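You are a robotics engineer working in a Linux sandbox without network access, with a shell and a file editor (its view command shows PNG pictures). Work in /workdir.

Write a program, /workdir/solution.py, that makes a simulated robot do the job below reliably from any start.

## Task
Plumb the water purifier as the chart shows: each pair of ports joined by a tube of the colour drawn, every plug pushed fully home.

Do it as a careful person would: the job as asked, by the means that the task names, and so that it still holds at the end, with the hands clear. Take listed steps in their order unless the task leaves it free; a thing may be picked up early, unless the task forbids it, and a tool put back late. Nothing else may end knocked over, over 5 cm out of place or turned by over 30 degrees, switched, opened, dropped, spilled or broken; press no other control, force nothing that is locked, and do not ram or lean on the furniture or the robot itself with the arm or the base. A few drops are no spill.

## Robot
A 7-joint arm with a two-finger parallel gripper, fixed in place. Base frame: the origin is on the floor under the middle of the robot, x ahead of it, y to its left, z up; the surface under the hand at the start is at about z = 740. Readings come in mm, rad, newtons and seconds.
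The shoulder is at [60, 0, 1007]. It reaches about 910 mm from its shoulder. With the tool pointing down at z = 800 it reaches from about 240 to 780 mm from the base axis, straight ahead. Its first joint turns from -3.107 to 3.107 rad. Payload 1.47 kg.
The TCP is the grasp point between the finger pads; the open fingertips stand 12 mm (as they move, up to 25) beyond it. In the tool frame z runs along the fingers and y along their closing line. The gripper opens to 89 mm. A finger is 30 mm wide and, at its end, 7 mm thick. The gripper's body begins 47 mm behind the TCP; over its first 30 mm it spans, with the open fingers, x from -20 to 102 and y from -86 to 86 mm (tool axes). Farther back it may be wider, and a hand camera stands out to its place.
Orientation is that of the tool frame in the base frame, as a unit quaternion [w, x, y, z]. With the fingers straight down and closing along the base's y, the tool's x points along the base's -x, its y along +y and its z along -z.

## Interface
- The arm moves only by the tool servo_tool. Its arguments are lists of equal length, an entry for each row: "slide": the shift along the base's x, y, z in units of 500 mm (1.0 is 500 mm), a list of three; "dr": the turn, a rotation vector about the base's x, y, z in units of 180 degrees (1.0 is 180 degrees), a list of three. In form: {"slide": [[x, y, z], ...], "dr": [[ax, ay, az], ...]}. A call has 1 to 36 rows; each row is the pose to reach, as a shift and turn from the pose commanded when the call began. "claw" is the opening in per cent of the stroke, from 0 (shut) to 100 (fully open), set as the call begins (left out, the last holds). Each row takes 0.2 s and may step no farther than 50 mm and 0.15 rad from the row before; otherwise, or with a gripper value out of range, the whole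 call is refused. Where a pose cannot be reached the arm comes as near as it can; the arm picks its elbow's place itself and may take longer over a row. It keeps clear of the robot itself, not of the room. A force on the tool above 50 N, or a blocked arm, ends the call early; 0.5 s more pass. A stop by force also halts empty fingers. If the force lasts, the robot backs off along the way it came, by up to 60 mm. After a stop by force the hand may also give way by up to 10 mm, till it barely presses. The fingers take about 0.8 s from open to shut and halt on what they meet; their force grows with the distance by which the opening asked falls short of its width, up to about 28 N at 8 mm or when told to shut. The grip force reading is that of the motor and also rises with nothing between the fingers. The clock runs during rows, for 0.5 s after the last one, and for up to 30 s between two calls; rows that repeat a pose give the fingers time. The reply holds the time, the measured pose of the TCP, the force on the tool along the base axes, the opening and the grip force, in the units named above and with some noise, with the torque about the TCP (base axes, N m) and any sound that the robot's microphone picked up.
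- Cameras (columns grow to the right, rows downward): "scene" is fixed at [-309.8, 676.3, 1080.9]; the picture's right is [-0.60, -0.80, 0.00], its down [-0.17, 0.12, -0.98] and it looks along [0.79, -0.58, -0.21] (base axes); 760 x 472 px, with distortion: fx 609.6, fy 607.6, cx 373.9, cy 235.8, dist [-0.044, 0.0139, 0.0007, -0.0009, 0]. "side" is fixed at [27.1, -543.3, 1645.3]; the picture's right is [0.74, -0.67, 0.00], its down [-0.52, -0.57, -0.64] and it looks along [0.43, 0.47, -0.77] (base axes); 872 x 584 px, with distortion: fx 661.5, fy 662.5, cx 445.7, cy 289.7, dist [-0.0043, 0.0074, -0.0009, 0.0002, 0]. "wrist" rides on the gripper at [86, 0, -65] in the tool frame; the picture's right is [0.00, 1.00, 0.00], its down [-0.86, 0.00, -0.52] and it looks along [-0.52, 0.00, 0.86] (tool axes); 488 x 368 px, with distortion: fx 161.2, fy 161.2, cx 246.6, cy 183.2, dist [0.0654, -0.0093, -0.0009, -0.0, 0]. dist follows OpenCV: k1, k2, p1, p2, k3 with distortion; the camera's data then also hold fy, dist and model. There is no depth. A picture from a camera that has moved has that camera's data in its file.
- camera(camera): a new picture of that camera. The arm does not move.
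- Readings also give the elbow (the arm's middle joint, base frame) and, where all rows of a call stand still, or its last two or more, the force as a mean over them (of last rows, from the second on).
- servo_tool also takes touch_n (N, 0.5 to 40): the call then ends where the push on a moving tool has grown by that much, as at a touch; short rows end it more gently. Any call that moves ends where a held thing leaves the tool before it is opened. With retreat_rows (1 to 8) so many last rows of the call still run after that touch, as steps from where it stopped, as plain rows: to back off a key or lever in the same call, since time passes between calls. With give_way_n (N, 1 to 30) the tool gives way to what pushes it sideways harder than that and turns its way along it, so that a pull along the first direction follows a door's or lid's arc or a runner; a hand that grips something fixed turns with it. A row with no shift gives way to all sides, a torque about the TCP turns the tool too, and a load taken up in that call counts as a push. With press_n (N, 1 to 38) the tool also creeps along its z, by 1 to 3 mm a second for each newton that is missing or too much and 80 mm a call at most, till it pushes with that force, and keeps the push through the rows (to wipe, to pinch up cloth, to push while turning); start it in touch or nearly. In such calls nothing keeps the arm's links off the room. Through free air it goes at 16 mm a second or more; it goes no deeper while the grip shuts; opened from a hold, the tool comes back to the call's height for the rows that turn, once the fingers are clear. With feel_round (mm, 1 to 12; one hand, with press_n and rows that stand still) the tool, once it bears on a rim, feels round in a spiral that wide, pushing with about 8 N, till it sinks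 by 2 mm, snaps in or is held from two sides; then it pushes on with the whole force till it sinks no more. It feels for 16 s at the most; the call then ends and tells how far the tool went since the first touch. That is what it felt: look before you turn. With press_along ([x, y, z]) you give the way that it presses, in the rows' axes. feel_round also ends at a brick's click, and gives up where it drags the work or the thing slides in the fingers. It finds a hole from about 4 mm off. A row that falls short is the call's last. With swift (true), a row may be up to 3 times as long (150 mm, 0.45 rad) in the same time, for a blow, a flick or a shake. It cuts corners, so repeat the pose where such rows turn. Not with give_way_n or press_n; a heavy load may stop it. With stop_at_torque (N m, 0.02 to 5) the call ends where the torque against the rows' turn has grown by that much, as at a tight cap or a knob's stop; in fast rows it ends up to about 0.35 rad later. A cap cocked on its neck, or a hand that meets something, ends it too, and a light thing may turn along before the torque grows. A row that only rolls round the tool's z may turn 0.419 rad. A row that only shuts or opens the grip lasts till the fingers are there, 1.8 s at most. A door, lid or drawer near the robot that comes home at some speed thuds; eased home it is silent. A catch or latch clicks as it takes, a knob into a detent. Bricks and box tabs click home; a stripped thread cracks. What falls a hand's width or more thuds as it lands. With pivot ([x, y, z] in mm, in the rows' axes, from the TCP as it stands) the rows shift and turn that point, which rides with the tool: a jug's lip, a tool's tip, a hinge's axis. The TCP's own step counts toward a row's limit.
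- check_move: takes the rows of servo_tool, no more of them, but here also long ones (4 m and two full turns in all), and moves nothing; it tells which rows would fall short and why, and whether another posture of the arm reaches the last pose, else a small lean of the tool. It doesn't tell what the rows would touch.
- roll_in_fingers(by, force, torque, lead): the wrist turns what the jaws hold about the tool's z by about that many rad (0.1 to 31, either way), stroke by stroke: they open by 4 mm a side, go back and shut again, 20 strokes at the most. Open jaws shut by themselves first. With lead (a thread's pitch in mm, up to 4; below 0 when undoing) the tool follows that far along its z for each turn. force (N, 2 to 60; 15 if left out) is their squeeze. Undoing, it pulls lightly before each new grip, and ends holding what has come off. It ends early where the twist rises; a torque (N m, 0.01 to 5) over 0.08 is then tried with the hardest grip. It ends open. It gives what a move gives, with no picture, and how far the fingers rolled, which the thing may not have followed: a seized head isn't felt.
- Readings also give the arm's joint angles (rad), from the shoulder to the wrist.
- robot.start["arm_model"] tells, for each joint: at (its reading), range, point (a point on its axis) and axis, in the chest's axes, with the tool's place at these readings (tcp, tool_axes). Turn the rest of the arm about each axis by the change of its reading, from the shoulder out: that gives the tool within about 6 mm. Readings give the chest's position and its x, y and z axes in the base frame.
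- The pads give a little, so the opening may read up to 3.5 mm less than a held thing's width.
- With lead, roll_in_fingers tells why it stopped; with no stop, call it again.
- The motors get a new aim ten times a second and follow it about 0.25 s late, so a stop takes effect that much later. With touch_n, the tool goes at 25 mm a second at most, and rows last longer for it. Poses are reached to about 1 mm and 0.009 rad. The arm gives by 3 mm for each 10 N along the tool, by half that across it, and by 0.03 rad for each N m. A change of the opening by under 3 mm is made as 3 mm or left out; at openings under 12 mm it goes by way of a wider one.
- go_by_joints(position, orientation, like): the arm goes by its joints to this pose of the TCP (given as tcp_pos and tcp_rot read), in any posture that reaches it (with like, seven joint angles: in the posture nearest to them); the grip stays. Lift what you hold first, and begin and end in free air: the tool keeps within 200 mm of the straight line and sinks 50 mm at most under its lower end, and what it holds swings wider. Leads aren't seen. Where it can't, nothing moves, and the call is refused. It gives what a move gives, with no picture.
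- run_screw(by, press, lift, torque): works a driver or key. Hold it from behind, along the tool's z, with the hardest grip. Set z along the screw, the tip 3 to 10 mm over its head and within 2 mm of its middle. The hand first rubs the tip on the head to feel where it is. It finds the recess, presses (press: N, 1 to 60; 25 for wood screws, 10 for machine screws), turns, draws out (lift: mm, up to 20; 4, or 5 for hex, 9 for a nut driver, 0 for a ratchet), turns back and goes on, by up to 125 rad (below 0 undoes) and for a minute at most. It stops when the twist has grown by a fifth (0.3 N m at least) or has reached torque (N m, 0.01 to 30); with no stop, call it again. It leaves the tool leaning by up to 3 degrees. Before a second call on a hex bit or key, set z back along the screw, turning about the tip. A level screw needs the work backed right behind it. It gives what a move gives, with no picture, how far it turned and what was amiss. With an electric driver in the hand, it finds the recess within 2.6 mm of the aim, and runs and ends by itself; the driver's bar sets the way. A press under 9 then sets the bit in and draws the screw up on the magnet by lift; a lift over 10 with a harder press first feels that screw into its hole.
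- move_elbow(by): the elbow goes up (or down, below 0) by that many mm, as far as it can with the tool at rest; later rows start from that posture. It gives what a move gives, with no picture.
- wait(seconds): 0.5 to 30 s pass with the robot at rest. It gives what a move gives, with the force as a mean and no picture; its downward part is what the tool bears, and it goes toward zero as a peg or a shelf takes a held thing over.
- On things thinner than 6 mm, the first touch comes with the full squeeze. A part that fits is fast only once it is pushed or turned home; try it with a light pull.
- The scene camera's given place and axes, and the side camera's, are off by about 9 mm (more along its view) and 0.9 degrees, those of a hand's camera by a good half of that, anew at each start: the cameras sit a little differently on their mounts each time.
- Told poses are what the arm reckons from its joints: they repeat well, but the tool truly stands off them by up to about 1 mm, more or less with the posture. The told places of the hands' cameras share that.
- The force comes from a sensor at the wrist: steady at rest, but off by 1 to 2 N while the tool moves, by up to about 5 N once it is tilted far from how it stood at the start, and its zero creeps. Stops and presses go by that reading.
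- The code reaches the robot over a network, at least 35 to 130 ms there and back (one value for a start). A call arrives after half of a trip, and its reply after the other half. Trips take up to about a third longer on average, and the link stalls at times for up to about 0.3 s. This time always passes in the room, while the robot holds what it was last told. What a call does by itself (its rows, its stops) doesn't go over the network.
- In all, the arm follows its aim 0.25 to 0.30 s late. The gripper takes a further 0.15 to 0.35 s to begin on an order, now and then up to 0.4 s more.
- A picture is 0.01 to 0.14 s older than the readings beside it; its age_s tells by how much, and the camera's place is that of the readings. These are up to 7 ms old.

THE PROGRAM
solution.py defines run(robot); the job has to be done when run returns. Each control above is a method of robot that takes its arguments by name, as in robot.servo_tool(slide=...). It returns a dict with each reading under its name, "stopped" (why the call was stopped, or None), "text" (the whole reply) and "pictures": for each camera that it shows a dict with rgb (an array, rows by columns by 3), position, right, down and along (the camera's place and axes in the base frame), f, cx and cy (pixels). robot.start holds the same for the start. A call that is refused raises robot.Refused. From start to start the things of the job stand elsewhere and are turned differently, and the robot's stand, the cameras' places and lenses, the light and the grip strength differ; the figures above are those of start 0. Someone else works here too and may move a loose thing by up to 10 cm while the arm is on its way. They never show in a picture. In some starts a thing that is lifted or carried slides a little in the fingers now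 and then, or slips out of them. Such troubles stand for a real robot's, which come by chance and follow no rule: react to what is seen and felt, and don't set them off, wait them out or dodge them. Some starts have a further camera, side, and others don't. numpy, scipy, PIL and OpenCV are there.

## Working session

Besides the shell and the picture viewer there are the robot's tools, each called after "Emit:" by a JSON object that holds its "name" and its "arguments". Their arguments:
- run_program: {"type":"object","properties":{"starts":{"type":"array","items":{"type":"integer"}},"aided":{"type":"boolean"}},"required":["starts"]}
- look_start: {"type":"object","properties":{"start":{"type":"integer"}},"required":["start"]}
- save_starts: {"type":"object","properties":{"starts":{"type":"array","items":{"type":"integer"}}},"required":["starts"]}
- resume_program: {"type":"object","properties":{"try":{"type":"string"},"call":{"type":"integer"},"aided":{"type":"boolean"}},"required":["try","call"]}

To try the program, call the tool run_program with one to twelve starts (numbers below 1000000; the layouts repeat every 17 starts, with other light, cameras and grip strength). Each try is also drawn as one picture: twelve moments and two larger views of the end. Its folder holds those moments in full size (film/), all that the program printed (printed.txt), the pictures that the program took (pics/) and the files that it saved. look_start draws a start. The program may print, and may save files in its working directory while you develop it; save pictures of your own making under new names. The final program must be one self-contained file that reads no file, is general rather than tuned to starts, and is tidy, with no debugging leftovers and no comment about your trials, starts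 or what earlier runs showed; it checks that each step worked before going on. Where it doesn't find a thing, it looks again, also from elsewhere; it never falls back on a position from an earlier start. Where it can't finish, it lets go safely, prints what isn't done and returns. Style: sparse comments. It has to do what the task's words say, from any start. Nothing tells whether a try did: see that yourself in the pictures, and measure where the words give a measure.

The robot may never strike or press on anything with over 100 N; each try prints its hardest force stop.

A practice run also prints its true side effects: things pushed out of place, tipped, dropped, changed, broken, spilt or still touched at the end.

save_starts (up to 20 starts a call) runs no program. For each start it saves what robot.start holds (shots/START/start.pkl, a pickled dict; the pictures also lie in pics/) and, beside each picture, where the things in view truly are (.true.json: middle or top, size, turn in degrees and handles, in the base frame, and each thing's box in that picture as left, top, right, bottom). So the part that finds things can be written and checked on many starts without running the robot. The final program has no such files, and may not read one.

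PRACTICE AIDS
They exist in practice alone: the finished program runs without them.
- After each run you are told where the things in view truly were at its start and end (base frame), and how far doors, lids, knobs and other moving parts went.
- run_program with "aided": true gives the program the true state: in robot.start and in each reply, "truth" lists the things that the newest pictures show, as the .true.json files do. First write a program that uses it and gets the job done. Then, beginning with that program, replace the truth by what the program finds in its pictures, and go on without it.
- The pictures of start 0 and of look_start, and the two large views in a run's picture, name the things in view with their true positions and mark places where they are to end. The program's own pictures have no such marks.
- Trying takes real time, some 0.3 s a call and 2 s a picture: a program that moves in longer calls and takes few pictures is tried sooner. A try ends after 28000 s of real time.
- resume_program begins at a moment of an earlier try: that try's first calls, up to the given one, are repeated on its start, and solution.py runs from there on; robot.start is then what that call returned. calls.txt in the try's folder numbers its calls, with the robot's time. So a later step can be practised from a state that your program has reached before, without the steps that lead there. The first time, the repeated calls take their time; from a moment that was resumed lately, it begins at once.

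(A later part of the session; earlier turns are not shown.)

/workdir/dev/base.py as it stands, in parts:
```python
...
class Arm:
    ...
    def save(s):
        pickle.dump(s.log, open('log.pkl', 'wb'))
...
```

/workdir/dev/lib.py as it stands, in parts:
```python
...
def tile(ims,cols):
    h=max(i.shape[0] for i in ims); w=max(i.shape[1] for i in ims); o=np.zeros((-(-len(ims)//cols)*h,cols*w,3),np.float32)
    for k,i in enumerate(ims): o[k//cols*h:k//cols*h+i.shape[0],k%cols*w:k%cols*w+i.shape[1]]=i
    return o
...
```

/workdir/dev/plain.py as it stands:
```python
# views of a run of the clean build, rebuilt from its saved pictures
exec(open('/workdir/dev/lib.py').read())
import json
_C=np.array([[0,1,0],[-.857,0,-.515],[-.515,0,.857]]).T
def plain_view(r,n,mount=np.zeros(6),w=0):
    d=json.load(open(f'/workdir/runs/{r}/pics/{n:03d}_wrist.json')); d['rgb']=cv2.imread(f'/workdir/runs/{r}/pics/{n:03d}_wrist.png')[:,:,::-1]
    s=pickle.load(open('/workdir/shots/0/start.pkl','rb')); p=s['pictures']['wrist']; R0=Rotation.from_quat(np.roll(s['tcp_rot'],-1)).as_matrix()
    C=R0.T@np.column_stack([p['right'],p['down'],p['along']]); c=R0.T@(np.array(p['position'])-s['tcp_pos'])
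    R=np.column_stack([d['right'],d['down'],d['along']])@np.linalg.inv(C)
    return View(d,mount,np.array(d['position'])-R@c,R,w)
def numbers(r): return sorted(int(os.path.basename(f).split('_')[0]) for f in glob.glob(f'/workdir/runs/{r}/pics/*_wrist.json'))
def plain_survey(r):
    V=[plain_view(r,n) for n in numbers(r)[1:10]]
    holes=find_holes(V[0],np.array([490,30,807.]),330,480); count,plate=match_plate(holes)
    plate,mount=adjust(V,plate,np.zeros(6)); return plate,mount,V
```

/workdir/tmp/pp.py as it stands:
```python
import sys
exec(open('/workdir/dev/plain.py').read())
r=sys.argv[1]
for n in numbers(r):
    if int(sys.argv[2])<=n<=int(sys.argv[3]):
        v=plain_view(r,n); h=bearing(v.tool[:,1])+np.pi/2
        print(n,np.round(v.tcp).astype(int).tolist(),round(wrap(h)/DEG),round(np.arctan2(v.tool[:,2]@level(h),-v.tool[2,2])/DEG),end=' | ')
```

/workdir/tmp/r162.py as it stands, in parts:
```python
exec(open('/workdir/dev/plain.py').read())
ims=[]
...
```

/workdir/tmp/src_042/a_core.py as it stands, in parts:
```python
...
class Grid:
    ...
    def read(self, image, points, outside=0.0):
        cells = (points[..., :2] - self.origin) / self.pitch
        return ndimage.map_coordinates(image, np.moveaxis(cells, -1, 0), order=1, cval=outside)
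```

View /workdir/tmp/end_right.png

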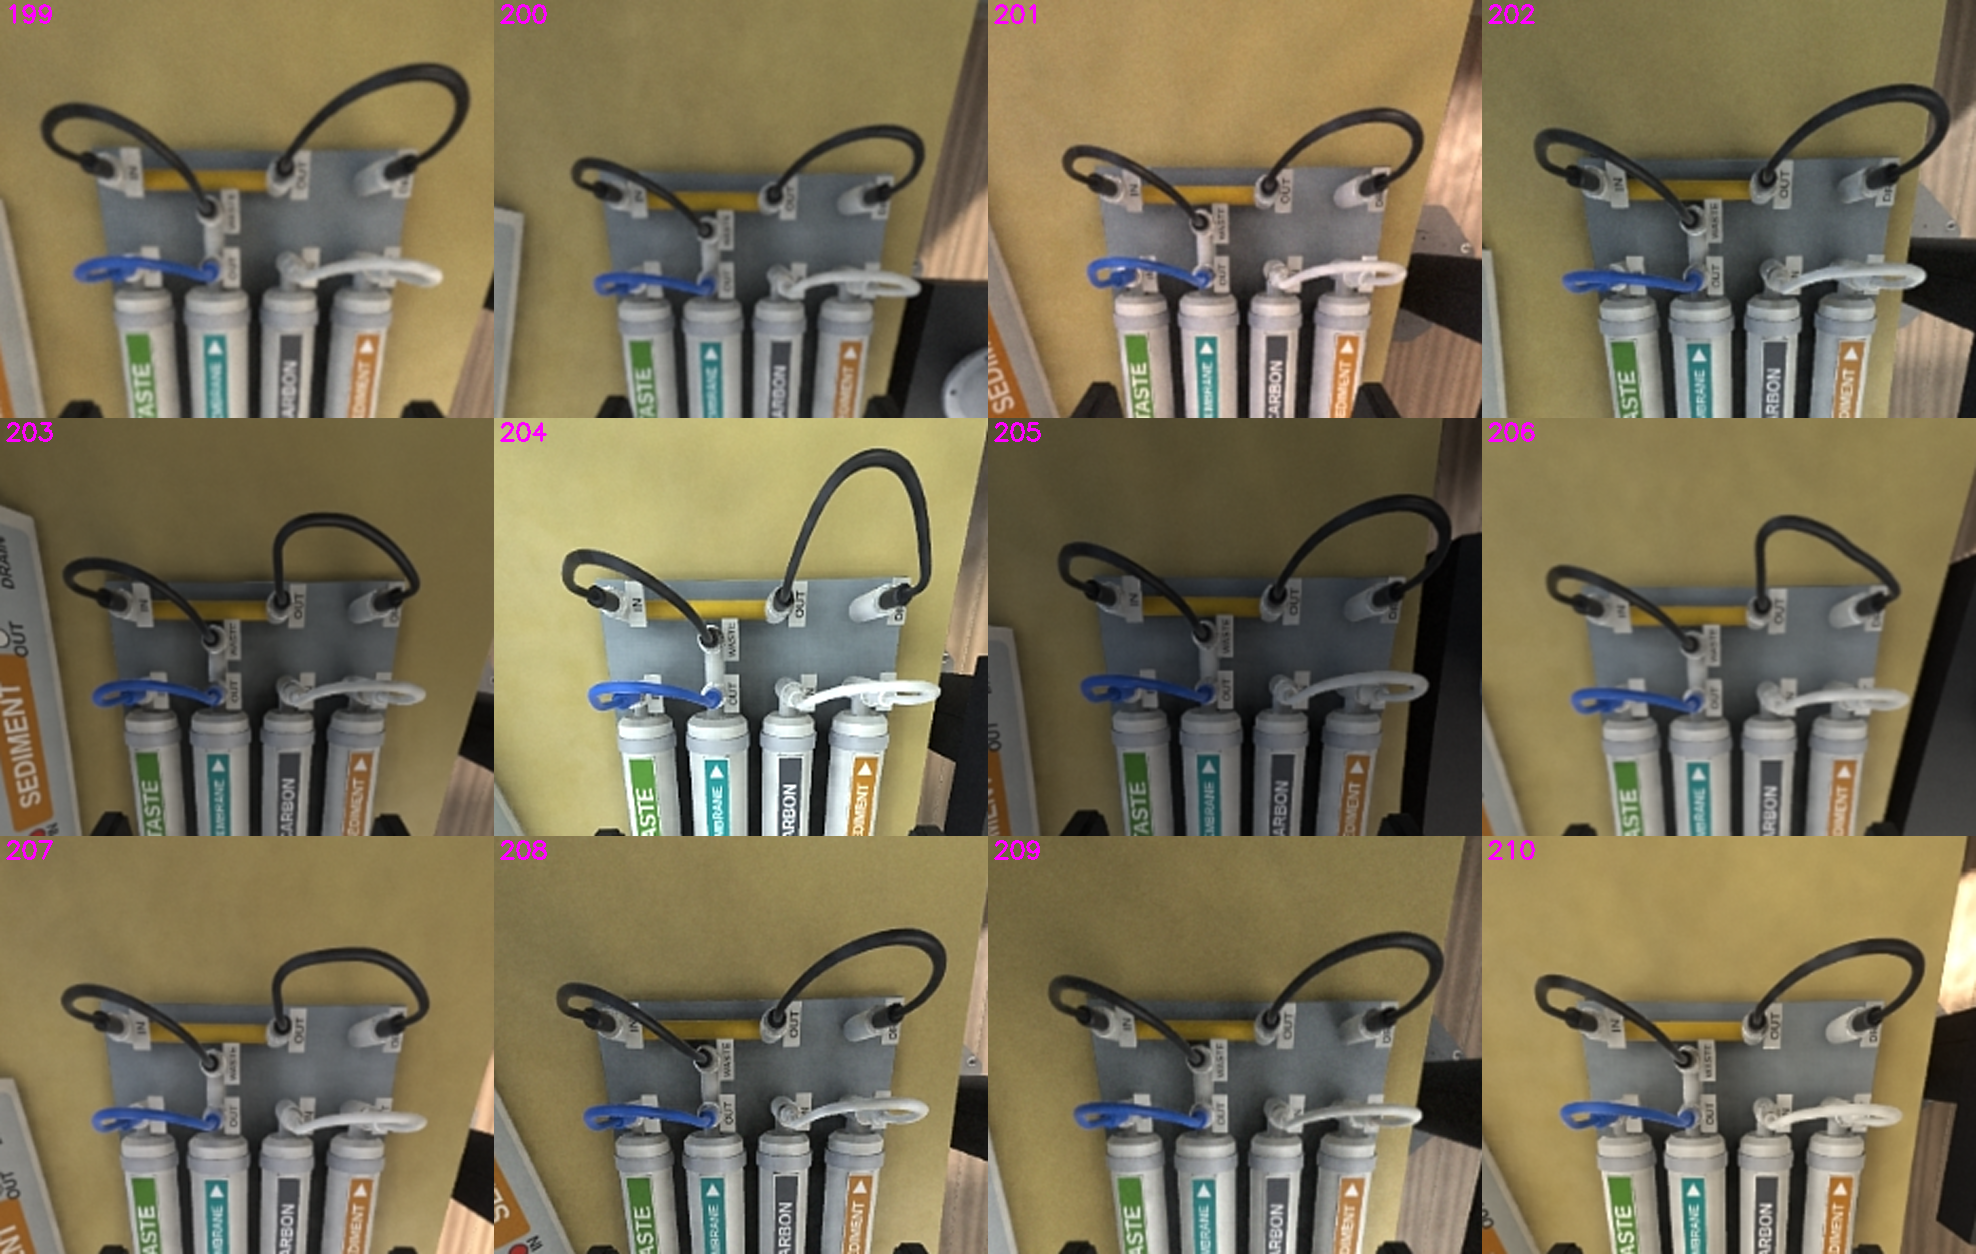

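View /workdir/runs/042_start210/film.png

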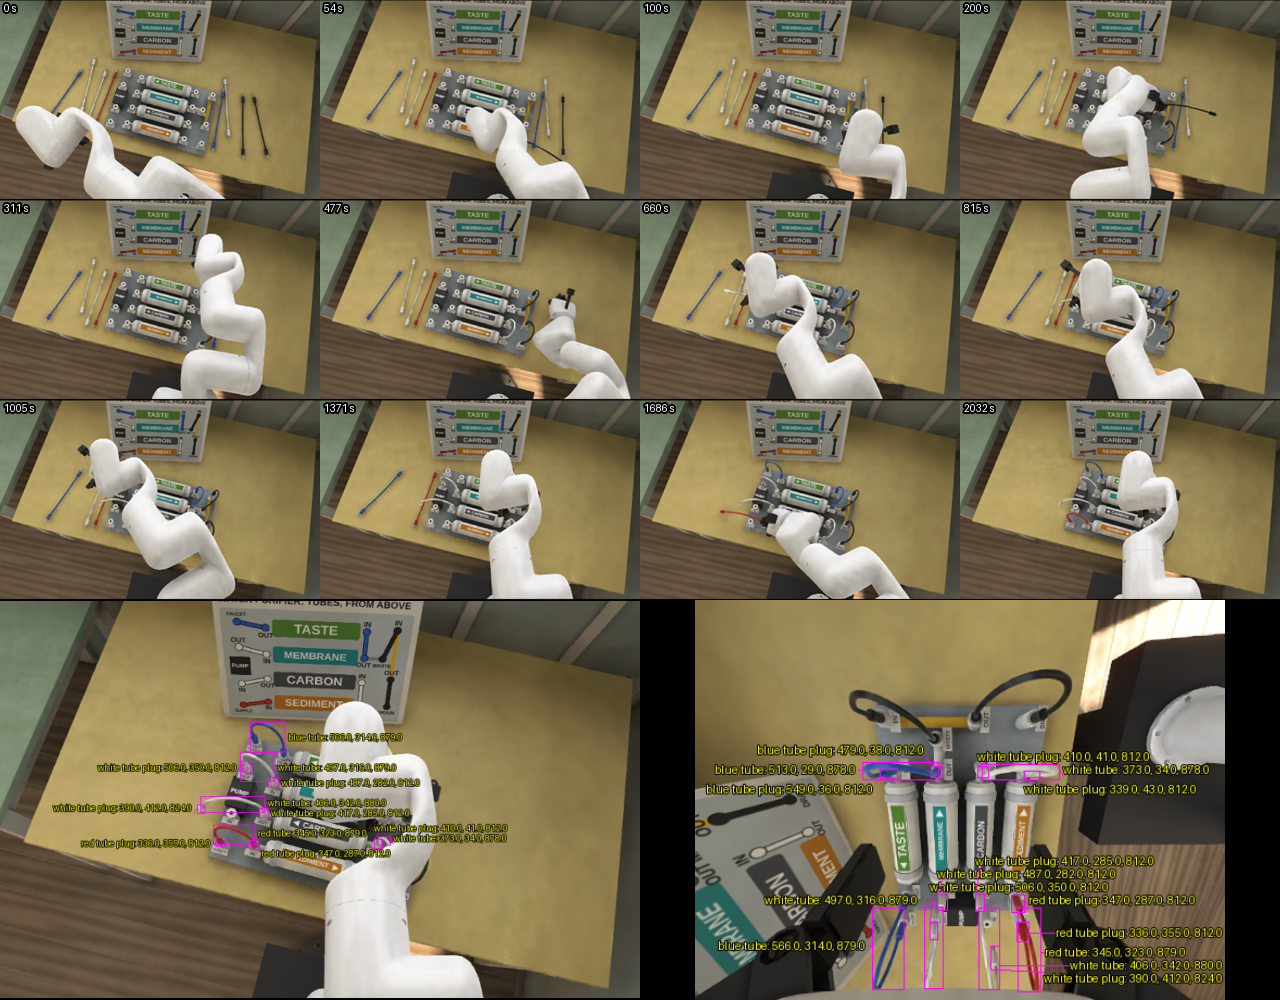

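View /workdir/tmp/end_left.png

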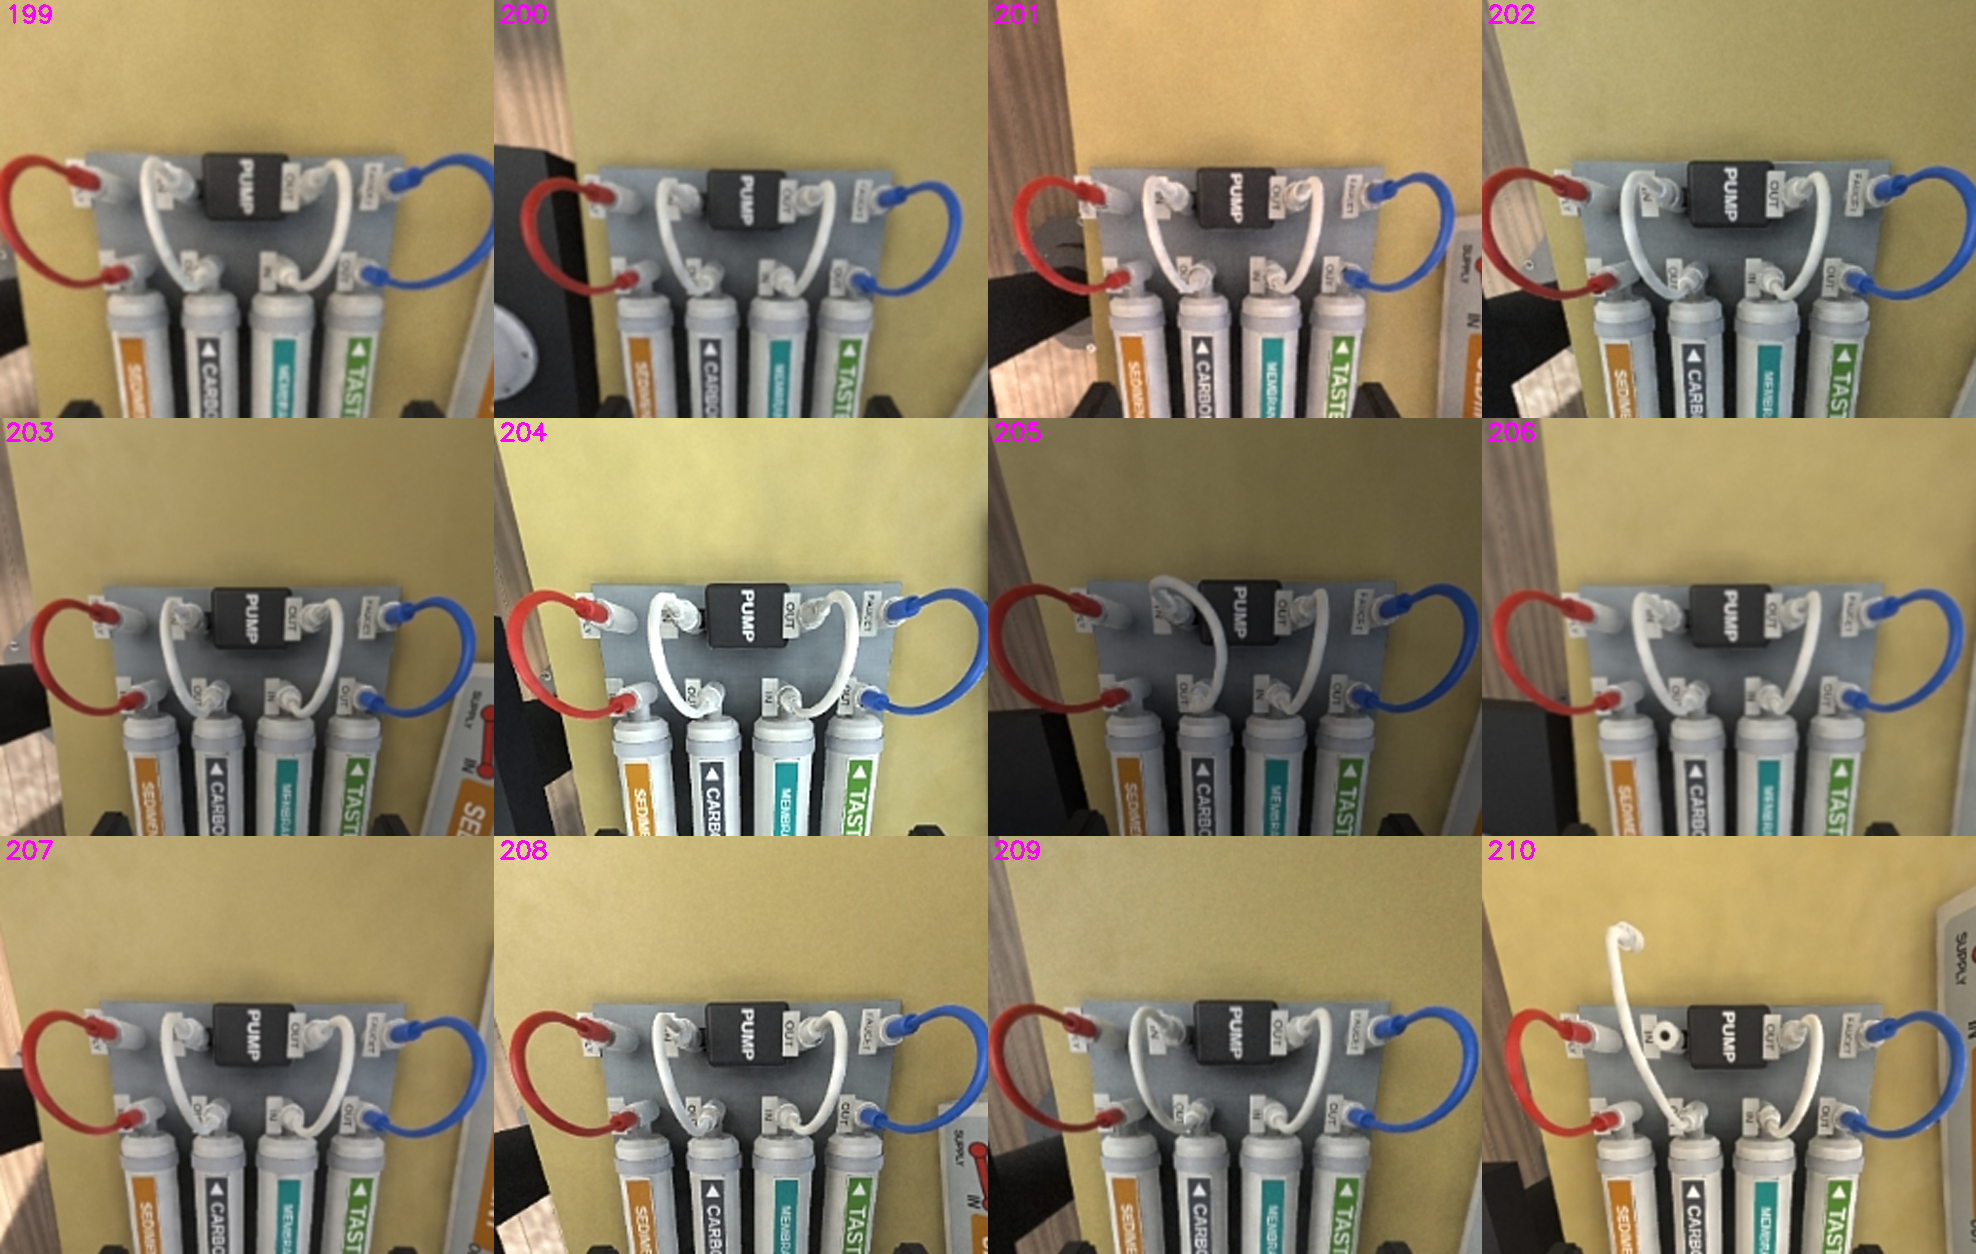

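```bash
cd /workdir && cp solution.py tmp/solution_042.py; ls runs/042_start210 ; wc -l runs/042_start210/calls.txt; sed -n 1,5p runs/042_start210/calls.txt | cut -c1-300; python tmp/pp.py 042_start210 0 2000 | tr '|' '\n' | paste - - - | cut -c1-200
```

```text
calls.txt
film
film.png
pics
printed.txt
solution.py
1364 runs/042_start210/calls.txt
1 3.0 s servo_tool
2 4.5 s servo_tool
3 4.5 s camera
4 7.3 s servo_tool
5 7.3 s camera
0 [221, 427, 1009] -180 0 	 3 [436, 32, 1019] 0 24 	 6 [446, 225, 884] 80 38 
 8 [375, 325, 925] 0 10 	 10 [434, 379, 899] -80 -20 	 13 [451, 535, 944] -89 10 
 15 [443, 110, 885] -80 38 	 17 [371, 14, 927] 0 10 	 20 [428, -42, 901] 80 -21 
 22 [445, -211, 947] 90 12 	 26 [461, -111, 974] -92 14 	 29 [544, -250, 817] 20 50 
 37 [335, -8, 862] 88 -40 	 42 [338, -6, 863] 88 -40 	 86 [336, -60, 1028] -92 16 
 88 [332, -88, 970] -94 30 	 90 [322, -193, 940] -94 31 	 98 [419, -13, 862] 86 -40 
 104 [420, -11, 862] 86 -40 	 148 [462, -111, 975] -92 14 	 151 [530, -187, 818] 9 50 
 158 [477, 17, 863] 88 -40 	 163 [478, 17, 862] 88 -40 	 223 [477, -38, 1027] -92 16 
 225 [476, -65, 968] -92 30 	 227 [472, -172, 940] -92 31 	 233 [562, -19, 861] 56 -40 
 238 [564, -20, 862] 56 -40 	 268 [461, -111, 975] -92 14 	 271 [593, -99, 817] 15 50 
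 277 [338, 66, 862] 88 -40 	 282 [340, 66, 861] 88 -40 	 314 [339, 13, 1027] -92 16 
 317 [337, -17, 966] -94 29 	 319 [329, -123, 936] -93 31 	 325 [411, 61, 861] 81 -40 
 331 [412, 61, 862] 81 -40 	 360 [461, -112, 975] -92 14 	 368 [461, -111, 975] -92 14 
 370 [532, -164, 818] -3 50 	 377 [478, 61, 862] 88 -40 	 382 [479, 63, 862] 88 -40 
 412 [478, 8, 1027] -92 16 	 415 [473, -22, 967] -93 29 	 417 [467, -128, 934] -94 31 
 423 [546, 56, 862] 94 -40 	 428 [546, 57, 861] 94 -40 	 457 [478, 437, 973] 88 14 
 460 [540, 527, 818] 5 50 	 466 [416, 267, 863] -92 -40 	 471 [416, 266, 864] -92 -40 
 510 [417, 320, 1028] 88 16 	 513 [418, 359, 966] 90 26 	 515 [418, 455, 935] 90 28 
 520 [393, 370, 861] 116 -40 	 525 [393, 372, 855] 116 -40 	 590 [451, 254, 1000] 88 14 
 593 [446, 74, 999] -92 14 	 597 [416, 321, 1027] 88 16 	 599 [420, 447, 986] 88 -10 
 602 [416, 253, 1028] -92 16 	 606 [363, 288, 995] 178 10 	 609 [471, 286, 995] -2 10 
 612 [374, 373, 942] 145 5 	 617 [451, 253, 1000] 88 14 	 620 [446, 74, 999] -92 14 
 624 [416, 320, 1027] 88 16 	 626 [421, 447, 985] 88 -10 	 629 [416, 254, 1027] -92 16 
 633 [362, 288, 994] 178 10 	 636 [471, 286, 995] -2 10 	 639 [408, 433, 948] 86 -26 
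 644 [451, 255, 1000] 88 14 	 647 [447, 75, 999] -92 14 	 651 [417, 320, 1027] 88 16 
 653 [420, 447, 986] 88 -10 	 656 [417, 253, 1028] -92 16 	 660 [362, 288, 995] 178 10 
 663 [471, 286, 995] -2 10 	 666 [396, 385, 970] 95 -2 	 668 [380, 464, 889] 100 -29 
 673 [451, 256, 1000] 88 14 	 676 [448, 75, 1000] -92 14 	 679 [417, 320, 1027] 88 16 
 682 [421, 448, 986] 88 -10 	 685 [417, 254, 1027] -92 16 	 689 [362, 288, 994] 178 10 
 692 [471, 286, 996] -2 10 	 695 [414, 447, 883] 87 -17 	 700 [451, 253, 1000] 88 14 
 703 [447, 74, 999] -92 14 	 706 [417, 319, 1028] 88 16 	 708 [421, 446, 986] 88 -10 
 712 [416, 253, 1027] -92 16 	 716 [362, 288, 995] 178 10 	 719 [471, 287, 995] -2 10 
 727 [450, 254, 1000] 88 14 	 730 [447, 75, 1000] -92 14 	 735 [477, 438, 975] 88 14 
 737 [496, 464, 817] -2 50 	 743 [486, 264, 862] -92 -40 	 761 [487, 318, 1027] 88 16 
 765 [482, 347, 964] 90 29 	 767 [483, 450, 940] 90 31 	 772 [504, 370, 862] 95 -40 
 777 [504, 370, 860] 95 -40 	 807 [476, 439, 975] 88 14 	 809 [471, 594, 818] -16 50 
 815 [557, 262, 862] -92 -40 	 825 [556, 261, 863] -92 -40 	 847 [556, 261, 863] -92 -40 
 882 [556, 261, 856] -92 -40 	 923 [557, 260, 859] -92 -40 	 991 [451, 254, 1000] 88 14 
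 995 [447, 75, 1000] -92 14 	 998 [477, 438, 974] 88 14 	 1000 [470, 591, 818] -14 50 
 1006 [558, 262, 863] -92 -40 	 1024 [557, 316, 1027] 88 16 	 1027 [565, 342, 970] 82 30 
 1029 [578, 446, 941] 82 33 	 1034 [565, 367, 862] 106 -40 	 1052 [477, 437, 975] 88 14 
 1054 [360, 429, 817] -164 50 	 1061 [346, 268, 862] -92 -40 	 1066 [346, 268, 867] -92 -40 
 1105 [345, 267, 865] -92 -40 	 1151 [346, 269, 866] -92 -40 	 1192 [345, 269, 860] -92 -40 
 1240 [451, 254, 1000] 88 14 	 1243 [447, 74, 1000] -92 14 	 1247 [477, 439, 975] 88 14 
 1249 [482, 500, 818] 23 50 	 1255 [357, 271, 862] -62 -40 	 1274 [330, 318, 1027] 118 16 
 1277 [321, 349, 967] 71 31 	 1279 [367, 451, 947] 67 30 	 1284 [330, 374, 861] 107 -40 
 1289 [330, 374, 863] 107 -41 	 1317 [417, 319, 1027] 88 16 	 1319 [421, 448, 986] 88 -10 
 1322 [417, 254, 1027] -92 16 	 1326 [363, 288, 995] 178 10 	 1329 [470, 286, 994] -2 10 
 1333 [451, 254, 1000] 88 14 	 1336 [446, 74, 1000] -92 14 	 1340 [417, 319, 1028] 88 16 
 1342 [420, 447, 986] 88 -10 	 1345 [416, 254, 1027] -92 16 	 1349 [363, 288, 994] 178 10 
 1352 [471, 286, 995] -2 10 	 1355 [412, 433, 927] 87 -20 	 1358 [407, 358, 878] -103 9 
 1365 [451, 254, 999] 88 14 	 1368 [447, 74, 1000] -92 14 	 1371 [416, 320, 1028] 88 16 
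 1373 [420, 447, 986] 88 -10 	 1376 [416, 254, 1027] -92 16 	 1380 [363, 288, 995] 178 10 
 1383 [470, 286, 994] -2 10 	 1387 [451, 254, 1000] 88 14 	 1390 [447, 73, 1000] -92 14 
 1393 [416, 320, 1027] 88 16 	 1395 [421, 447, 986] 88 -10 	 1399 [416, 253, 1027] -92 16 
 1403 [363, 288, 995] 178 10 	 1406 [471, 287, 995] -2 10 	 1410 [450, 254, 999] 88 14 
 1413 [447, 74, 1000] -92 14 	 1416 [417, 320, 1027] 88 16 	 1418 [421, 448, 986] 88 -10 
 1421 [416, 254, 1027] -92 16 	 1425 [363, 288, 995] 178 10 	 1428 [471, 286, 994] -2 10 
 1432 [450, 254, 1000] 88 14 	 1435 [446, 74, 1000] -92 14 	 
```

```bash
cd /workdir && cat dev/lib.py | head -60; cat src/c_tubes.py | sed -n 150,288p
```

```text
import glob,pickle,os,sys
for f in sorted(glob.glob('/workdir/src/*.py')): exec(compile(open(f).read(),f,'exec'))
def views_of(run):
    out=[]
    with open(run+'/views.pkl','rb') as f:
        while True:
            try: out.append(pickle.load(f))
            except EOFError: return out
def save(path,im): cv2.imwrite(path,np.clip(im,0,255).astype(np.uint8)[:,:,::-1])
def tile(ims,cols):
    h=max(i.shape[0] for i in ims); w=max(i.shape[1] for i in ims); o=np.zeros((-(-len(ims)//cols)*h,cols*w,3),np.float32)
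    for k,i in enumerate(ims): o[k//cols*h:k//cols*h+i.shape[0],k%cols*w:k%cols*w+i.shape[1]]=i
    return o
np.set_printoptions(suppress=True,precision=2,linewidth=200)
def view_of(r,mount=np.zeros(6)): return View(r['pic'],mount,np.array(r['tcp']),Rotation.from_quat(np.roll(r['rot'],-1)).as_matrix(),r['w'])
def draw(v,tubes,k=1.6,rows=250):
    im=cv2.resize(v.rgb[:rows],None,fx=k,fy=k,interpolation=cv2.INTER_CUBIC); P=lambda p:((v.project(p)+.5)*k*8-4).astype(np.int32)
    for t in tubes:
        cv2.polylines(im,[P(t.curve)],False,(0,255,0),1,cv2.LINE_8,3)
        for c,s in zip(t.plugs,t.stems): cv2.polylines(im,[P(np.array([c-13*s,c+28*s]))],False,(255,0,255),1,cv2.LINE_8,3)
        cv2.putText(im,'%s %.1f'%(COLOURS[t.colour][:3],t.score),tuple(P(t.curve[7])//8),0,.45,(0,0,0))
    return im

    def score(x):
        curve, plugs, stems = shape(x)
        stiffness = 0.05 * (np.diff(x[:, 3:]) ** 2).sum(1) + 0.03 * (x[:, 3:] ** 2).sum(1)
        return 2 * tube_match(view, colour, curve).mean(1) + plug_match(view, colour, plugs, stems).sum(1) / 2 - stiffness

    x, value = best_of(score, np.zeros(7), np.array([1, 1, 0.12, 0.2, 0.2, 0.2, 0.2]), rounds=9, count=320)
    curve, plugs, stems = (part[0] for part in shape(x[None]))
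    return Tube(colour, curve, plugs, stems, plug_match(view, colour, plugs, stems), value)


def lying_tubes(view, grid, colours, room):
    """The tubes that lie on the table: first those seen whole, then those of which one end shows."""
    found = [trace(view, colour, *place) for colour in colours for place in plug_candidates(view, grid, colour)]
    tubes = []
    for whole, tube in itertools.product((True, False), sorted(found, key=lambda t: -t.score)):
        own = view.sample(view.clear, tube.curve) > 0.9
        for other in tubes:
            own &= span(tube.curve[:, None] - other.line[None]).min(1) > 6
        shown = view.sample(view.clear, tube.plugs + 10 * tube.stems) > 0.9
        if not whole:
            own[6:], shown[1] = False, False
        line = np.vstack([tube.plugs[0] + np.arange(20, -1, -5)[:, None] * tube.stems[0], tube.curve])
        side = across(view, line, np.gradient(line, axis=0))
        beside = [view.sample(view.maps[TABLE_MAP], line + v * side) for v in (-14, 14)]
        on_table = np.max(beside, 0)[5:][own].mean() if whole and own.any() else np.min(beside, 0)[:5].mean()
        shares_plug = any(span(tube.plugs[:, None] - other.plugs[None]).min() < 9 for other in tubes)
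        if (own.sum() >= (8 if whole else 5) and not shares_plug and shown.any() and tube.clarity[shown].min() > 0.45
                and tube.clarity[shown].max() > 0.8 and on_table > 0.5 and room.margin[room.cells(tube.plugs[0])] > 3
                and np.percentile(tube_match(view, tube.colour, tube.curve)[own], 25) > 0.2):
            tube.whole = whole
            tubes.append(tube)
    for tube, other in itertools.permutations(tubes, 2):
        apart = span(tube.line[:, None] - other.line[None]).min(1)
        if apart.min() < 3:
            mine, theirs = (view.sample(view.maps[t.colour], tube.line[apart < 3]).mean() for t in (tube, other))
            below = 0.4 if tube.colour == other.colour else float(theirs + 0.15 * (tube.colour != 3) > mine)
            tube.covered += below
            other.covering += below
    return tubes


def lying_plug(view, colour, centre, stem):
    """Refines a lying plug's place from close by."""
    def shape(x):
        return centre + np.c_[x[:, :2], np.zeros(len(x))], level(bearing(stem) + x[:, 2])

    def score(x):
        centres, stems = shape(x)
        return plug_match(view, colour, centres, stems) - 0.001 * (x[:, :2] ** 2).sum(1) - x[:, 2] ** 2

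    x, clarity = best_of(score, np.zeros(3), np.array([3, 3, 0.1]))
    return *(part[0] for part in shape(x[None])), clarity


def held_plug(view, centre, stem):
    """Where the sleeve's middle shows between the fingers; both arguments and the result are in the tool's frame."""
    def tones(along, beside):
        points = centre + along[..., None] * stem + beside[..., None] * np.array([0, 1, 0])
        return np.log(view.sample(view.rgb, view.tcp + (points + 5 * np.cross([0, 1, 0], stem)) @ view.tool.T) + 12)

    middles, (along, beside) = np.arange(-3, 3.1, 0.2), np.mgrid[-10:12:2.0, 1:18:0.5]
    middle = min(middles, key=lambda y: np.abs(tones(along, y + beside) - tones(along, y - beside)).mean())
    along, shifts = np.arange(-36, 36.1, 0.5), np.arange(-18, 18.1, 0.5)
    slopes = ndimage.gaussian_filter1d(tones(along, middle + np.array([[-5.3], [-4.5], [4.5], [5.3]])), 1.2, 1, order=1)
    edges = np.interp(shifts + np.arange(-13, 14)[:, None], along, np.linalg.norm(slopes, axis=-1).mean(0))
    score = np.sqrt(edges[0] * edges[-1]) + 0.3 * (edges[0] + edges[-1]) - edges[3:-3].mean(0) - 1e-4 * shifts ** 2
    return centre + shifts[np.argmax(score)] * stem + [0, middle, 0]


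def swung(points, about, angles):
    """Turns each row of points about the upright through `about`."""
    shape = (-1,) + (1,) * (points.ndim - 2)
    turn = np.exp(1j * angles).reshape(shape) * ((points - about)[..., 0] + 1j * (points - about)[..., 1])
    return np.stack([about[0] + turn.real, about[1] + turn.imag, points[..., 2]], -1)


def standing_tube(views, colour, port, misses=()):
    """The free plug of a tube that rises from a port; it droops, or curls if it has been bent, to any side."""
    droop = 90 * DEG - 110 * DEG * (1 - np.linspace(1, 0, 6) ** 1.8)
    curl = 90 * DEG - 175 * DEG * (1 - np.linspace(1, 0, 6) ** 1.2) - droop

    def shape(x):
        headings = x[:, :1] + bends(np.c_[np.zeros(len(x)), x[:, 2:4]])
        pitches = bends(droop + x[:, 1:2] * curl) + bends(np.c_[np.zeros(len(x)), x[:, 4:]])
        curve, far, ways = bent(np.tile(port + UP * SLEEVE / 2, (len(x), 1)), headings, pitches)
        return curve, far, ways[:, -1]

    def score(x):
        curve, far, stem = shape(x)
        prior = (x[:, 2:] ** 2) @ [0.5, 0.3, 1, 1, 0.5] + (x[:, 6] - x[:, 5]) ** 2
        prior += 0.2 * np.abs(x[:, 1]) + 3 * (x[:, 1] - np.clip(x[:, 1], 0, 1.1)) ** 2
        prior += sum(0.4 * (np.linalg.norm(far - miss, axis=1) < 30) for miss in misses)
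        return np.mean([2 * tube_match(view, colour, curve[:, 3:]).mean(1) + plug_match(view, colour, far, stem)
                        for view in views], 0) - prior

    sides, curls = np.arange(0, 360, 1.5) * DEG, np.arange(-0.15, 1.3, 0.15)
    scan = np.array([score(np.c_[sides, np.tile([c, 0, 0, 0, 0, 0], (len(sides), 1))]) for c in curls])
    peaks = np.argwhere(scan == ndimage.maximum_filter(scan, (5, 15), mode=("nearest", "wrap")))
    peaks = {tuple(peak) for peak in peaks[np.argsort(-scan[tuple(peaks.T)])[:5]]} | {(i, np.argmax(scan[i])) for i in (1, 4, 7)}
    spread = np.array([0.08, 0.1, 0.15, 0.25, 0.1, 0.1, 0.12])
    x, value = max((best_of(score, np.r_[sides[j], curls[i], np.zeros(5)], spread, rounds=10, count=320) for i, j in peaks),
                   key=lambda fit: fit[1])
    curve, far, stem = (part[0] for part in shape(x[None]))
    return far, stem, value


def dip_at(offset):
    """How steeply a free plug points down at this offset from the port that holds its tube."""
    return (19.3 + 0.8 * (181 - span(offset)) + 0.4 * (72.5 - offset[..., 2])) * DEG


def hanging_plug(views, colour, port, centre, stem):
    """Triangulates a free plug, which may swing round the port between views; gives it as last seen."""
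    out = level(bearing(centre - port))
    side = np.cross(UP, out)
    frame = np.array([stem, side, np.cross(stem, side)])

    def shape(x):
        centres = centre + x[:, :3] @ frame
        dip = (dip_at(centres - port) + x[:, 4])[:, None]
        return centres, unit(out * np.cos(dip) - UP * np.sin(dip) + (stem @ side + x[:, 3:4]) * side)

    def score(x):
        centres, stems = shape(x)
        total = -(x[:, :5] ** 2) @ [1e-4, 2e-5, 1e-4, 0.5, np.interp(span(centre - port), (173, 179), (0.8, 8))]
        for k, view in enumerate(views):
            drift = x[:, 5 + k] if k < len(views) - 1 else np.zeros(len(x))
            at, way = swung(centres, port, drift), swung(stems, np.zeros(3), drift)
            neck = at[:, None] - np.arange(20, 50, 7)[:, None] * way[:, None]
            total += plug_match(view, colour, at, way) + 0.4 * tube_match(view, colour, neck).mean(1) - 2 * drift ** 2
        return total / len(views)

    spread = np.r_[7, 9, 7, 0.08, 0.08, np.full(len(views) - 1, 0.04)]
    x, _ = best_of(score, 0 * spread, spread, rounds=8, count=600)
    x, clarity = best_of(score, x, spread / 4, rounds=8, count=300)
    return *(part[0] for part in shape(x[None])), clarity
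```

```bash
cd /workdir && cat > tmp/pics.py <<'E'
import sys
exec(open('/workdir/dev/plain.py').read())
r=sys.argv[1]; cols=int(sys.argv[2]); ims=[]
for n in map(int,sys.argv[3:]):
    im=np.ascontiguousarray(cv2.imread(f'/workdir/runs/{r}/pics/{n:03d}_wrist.png')[:,:,::-1])
    cv2.putText(im,str(n),(5,22),0,.8,(255,0,255),2); ims.append(im)
save('/workdir/tmp/o.png',tile(ims,cols))
E
python tmp/pics.py 042_start210 4 510 513 515 520 525 590 597 599 602 606 609 612; sed -n 505,580p runs/042_start210/calls.txt | paste - - - - -
```

```text
505 718.6 s servo_tool	506 719.6 s servo_tool	507 721.5 s servo_tool	508 723.7 s servo_tool	509 725.1 s servo_tool
510 726.4 s servo_tool	511 727.7 s servo_tool	512 729.6 s servo_tool	513 731.0 s servo_tool	514 732.2 s servo_tool
515 733.5 s servo_tool	516 734.9 s servo_tool	517 736.7 s servo_tool	518 737.7 s servo_tool	519 738.6 s servo_tool
520 740.3 s servo_tool	521 742.3 s servo_tool	522 743.6 s servo_tool	523 745.0 s servo_tool	524 747.0 s servo_tool
525 748.5 s servo_tool	526 749.9 s servo_tool	527 751.5 s servo_tool	528 752.9 s servo_tool	529 753.9 s servo_tool
530 755.9 s servo_tool	531 756.9 s servo_tool	532 758.2 s servo_tool	533 759.4 s servo_tool	534 760.8 s servo_tool
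535 761.6 s servo_tool	536 762.8 s servo_tool	537 764.7 s servo_tool	538 764.8 s camera	539 768.3 s servo_tool
540 769.7 s servo_tool	541 769.8 s camera	542 773.5 s servo_tool	543 774.9 s servo_tool	544 775.0 s camera
545 777.1 s servo_tool	546 777.2 s camera	547 781.0 s servo_tool	548 782.4 s servo_tool	549 782.5 s camera
550 786.2 s servo_tool	551 789.0 s servo_tool	552 791.1 s go_by_joints	553 791.2 s camera	554 794.9 s servo_tool
555 796.3 s servo_tool	556 796.4 s camera	557 800.4 s servo_tool	558 801.5 s go_by_joints	559 801.5 s camera
560 802.4 s servo_tool	561 803.3 s servo_tool	562 804.1 s servo_tool	563 806.1 s servo_tool	564 806.2 s camera
565 809.7 s servo_tool	566 811.2 s servo_tool	567 811.3 s camera	568 814.9 s servo_tool	569 816.4 s servo_tool
570 816.5 s camera	571 818.5 s servo_tool	572 818.6 s camera	573 822.3 s servo_tool	574 823.8 s servo_tool
575 823.8 s camera	576 827.6 s servo_tool	577 830.4 s servo_tool	578 832.4 s go_by_joints	579 832.5 s camera
580 836.2 s servo_tool				
```

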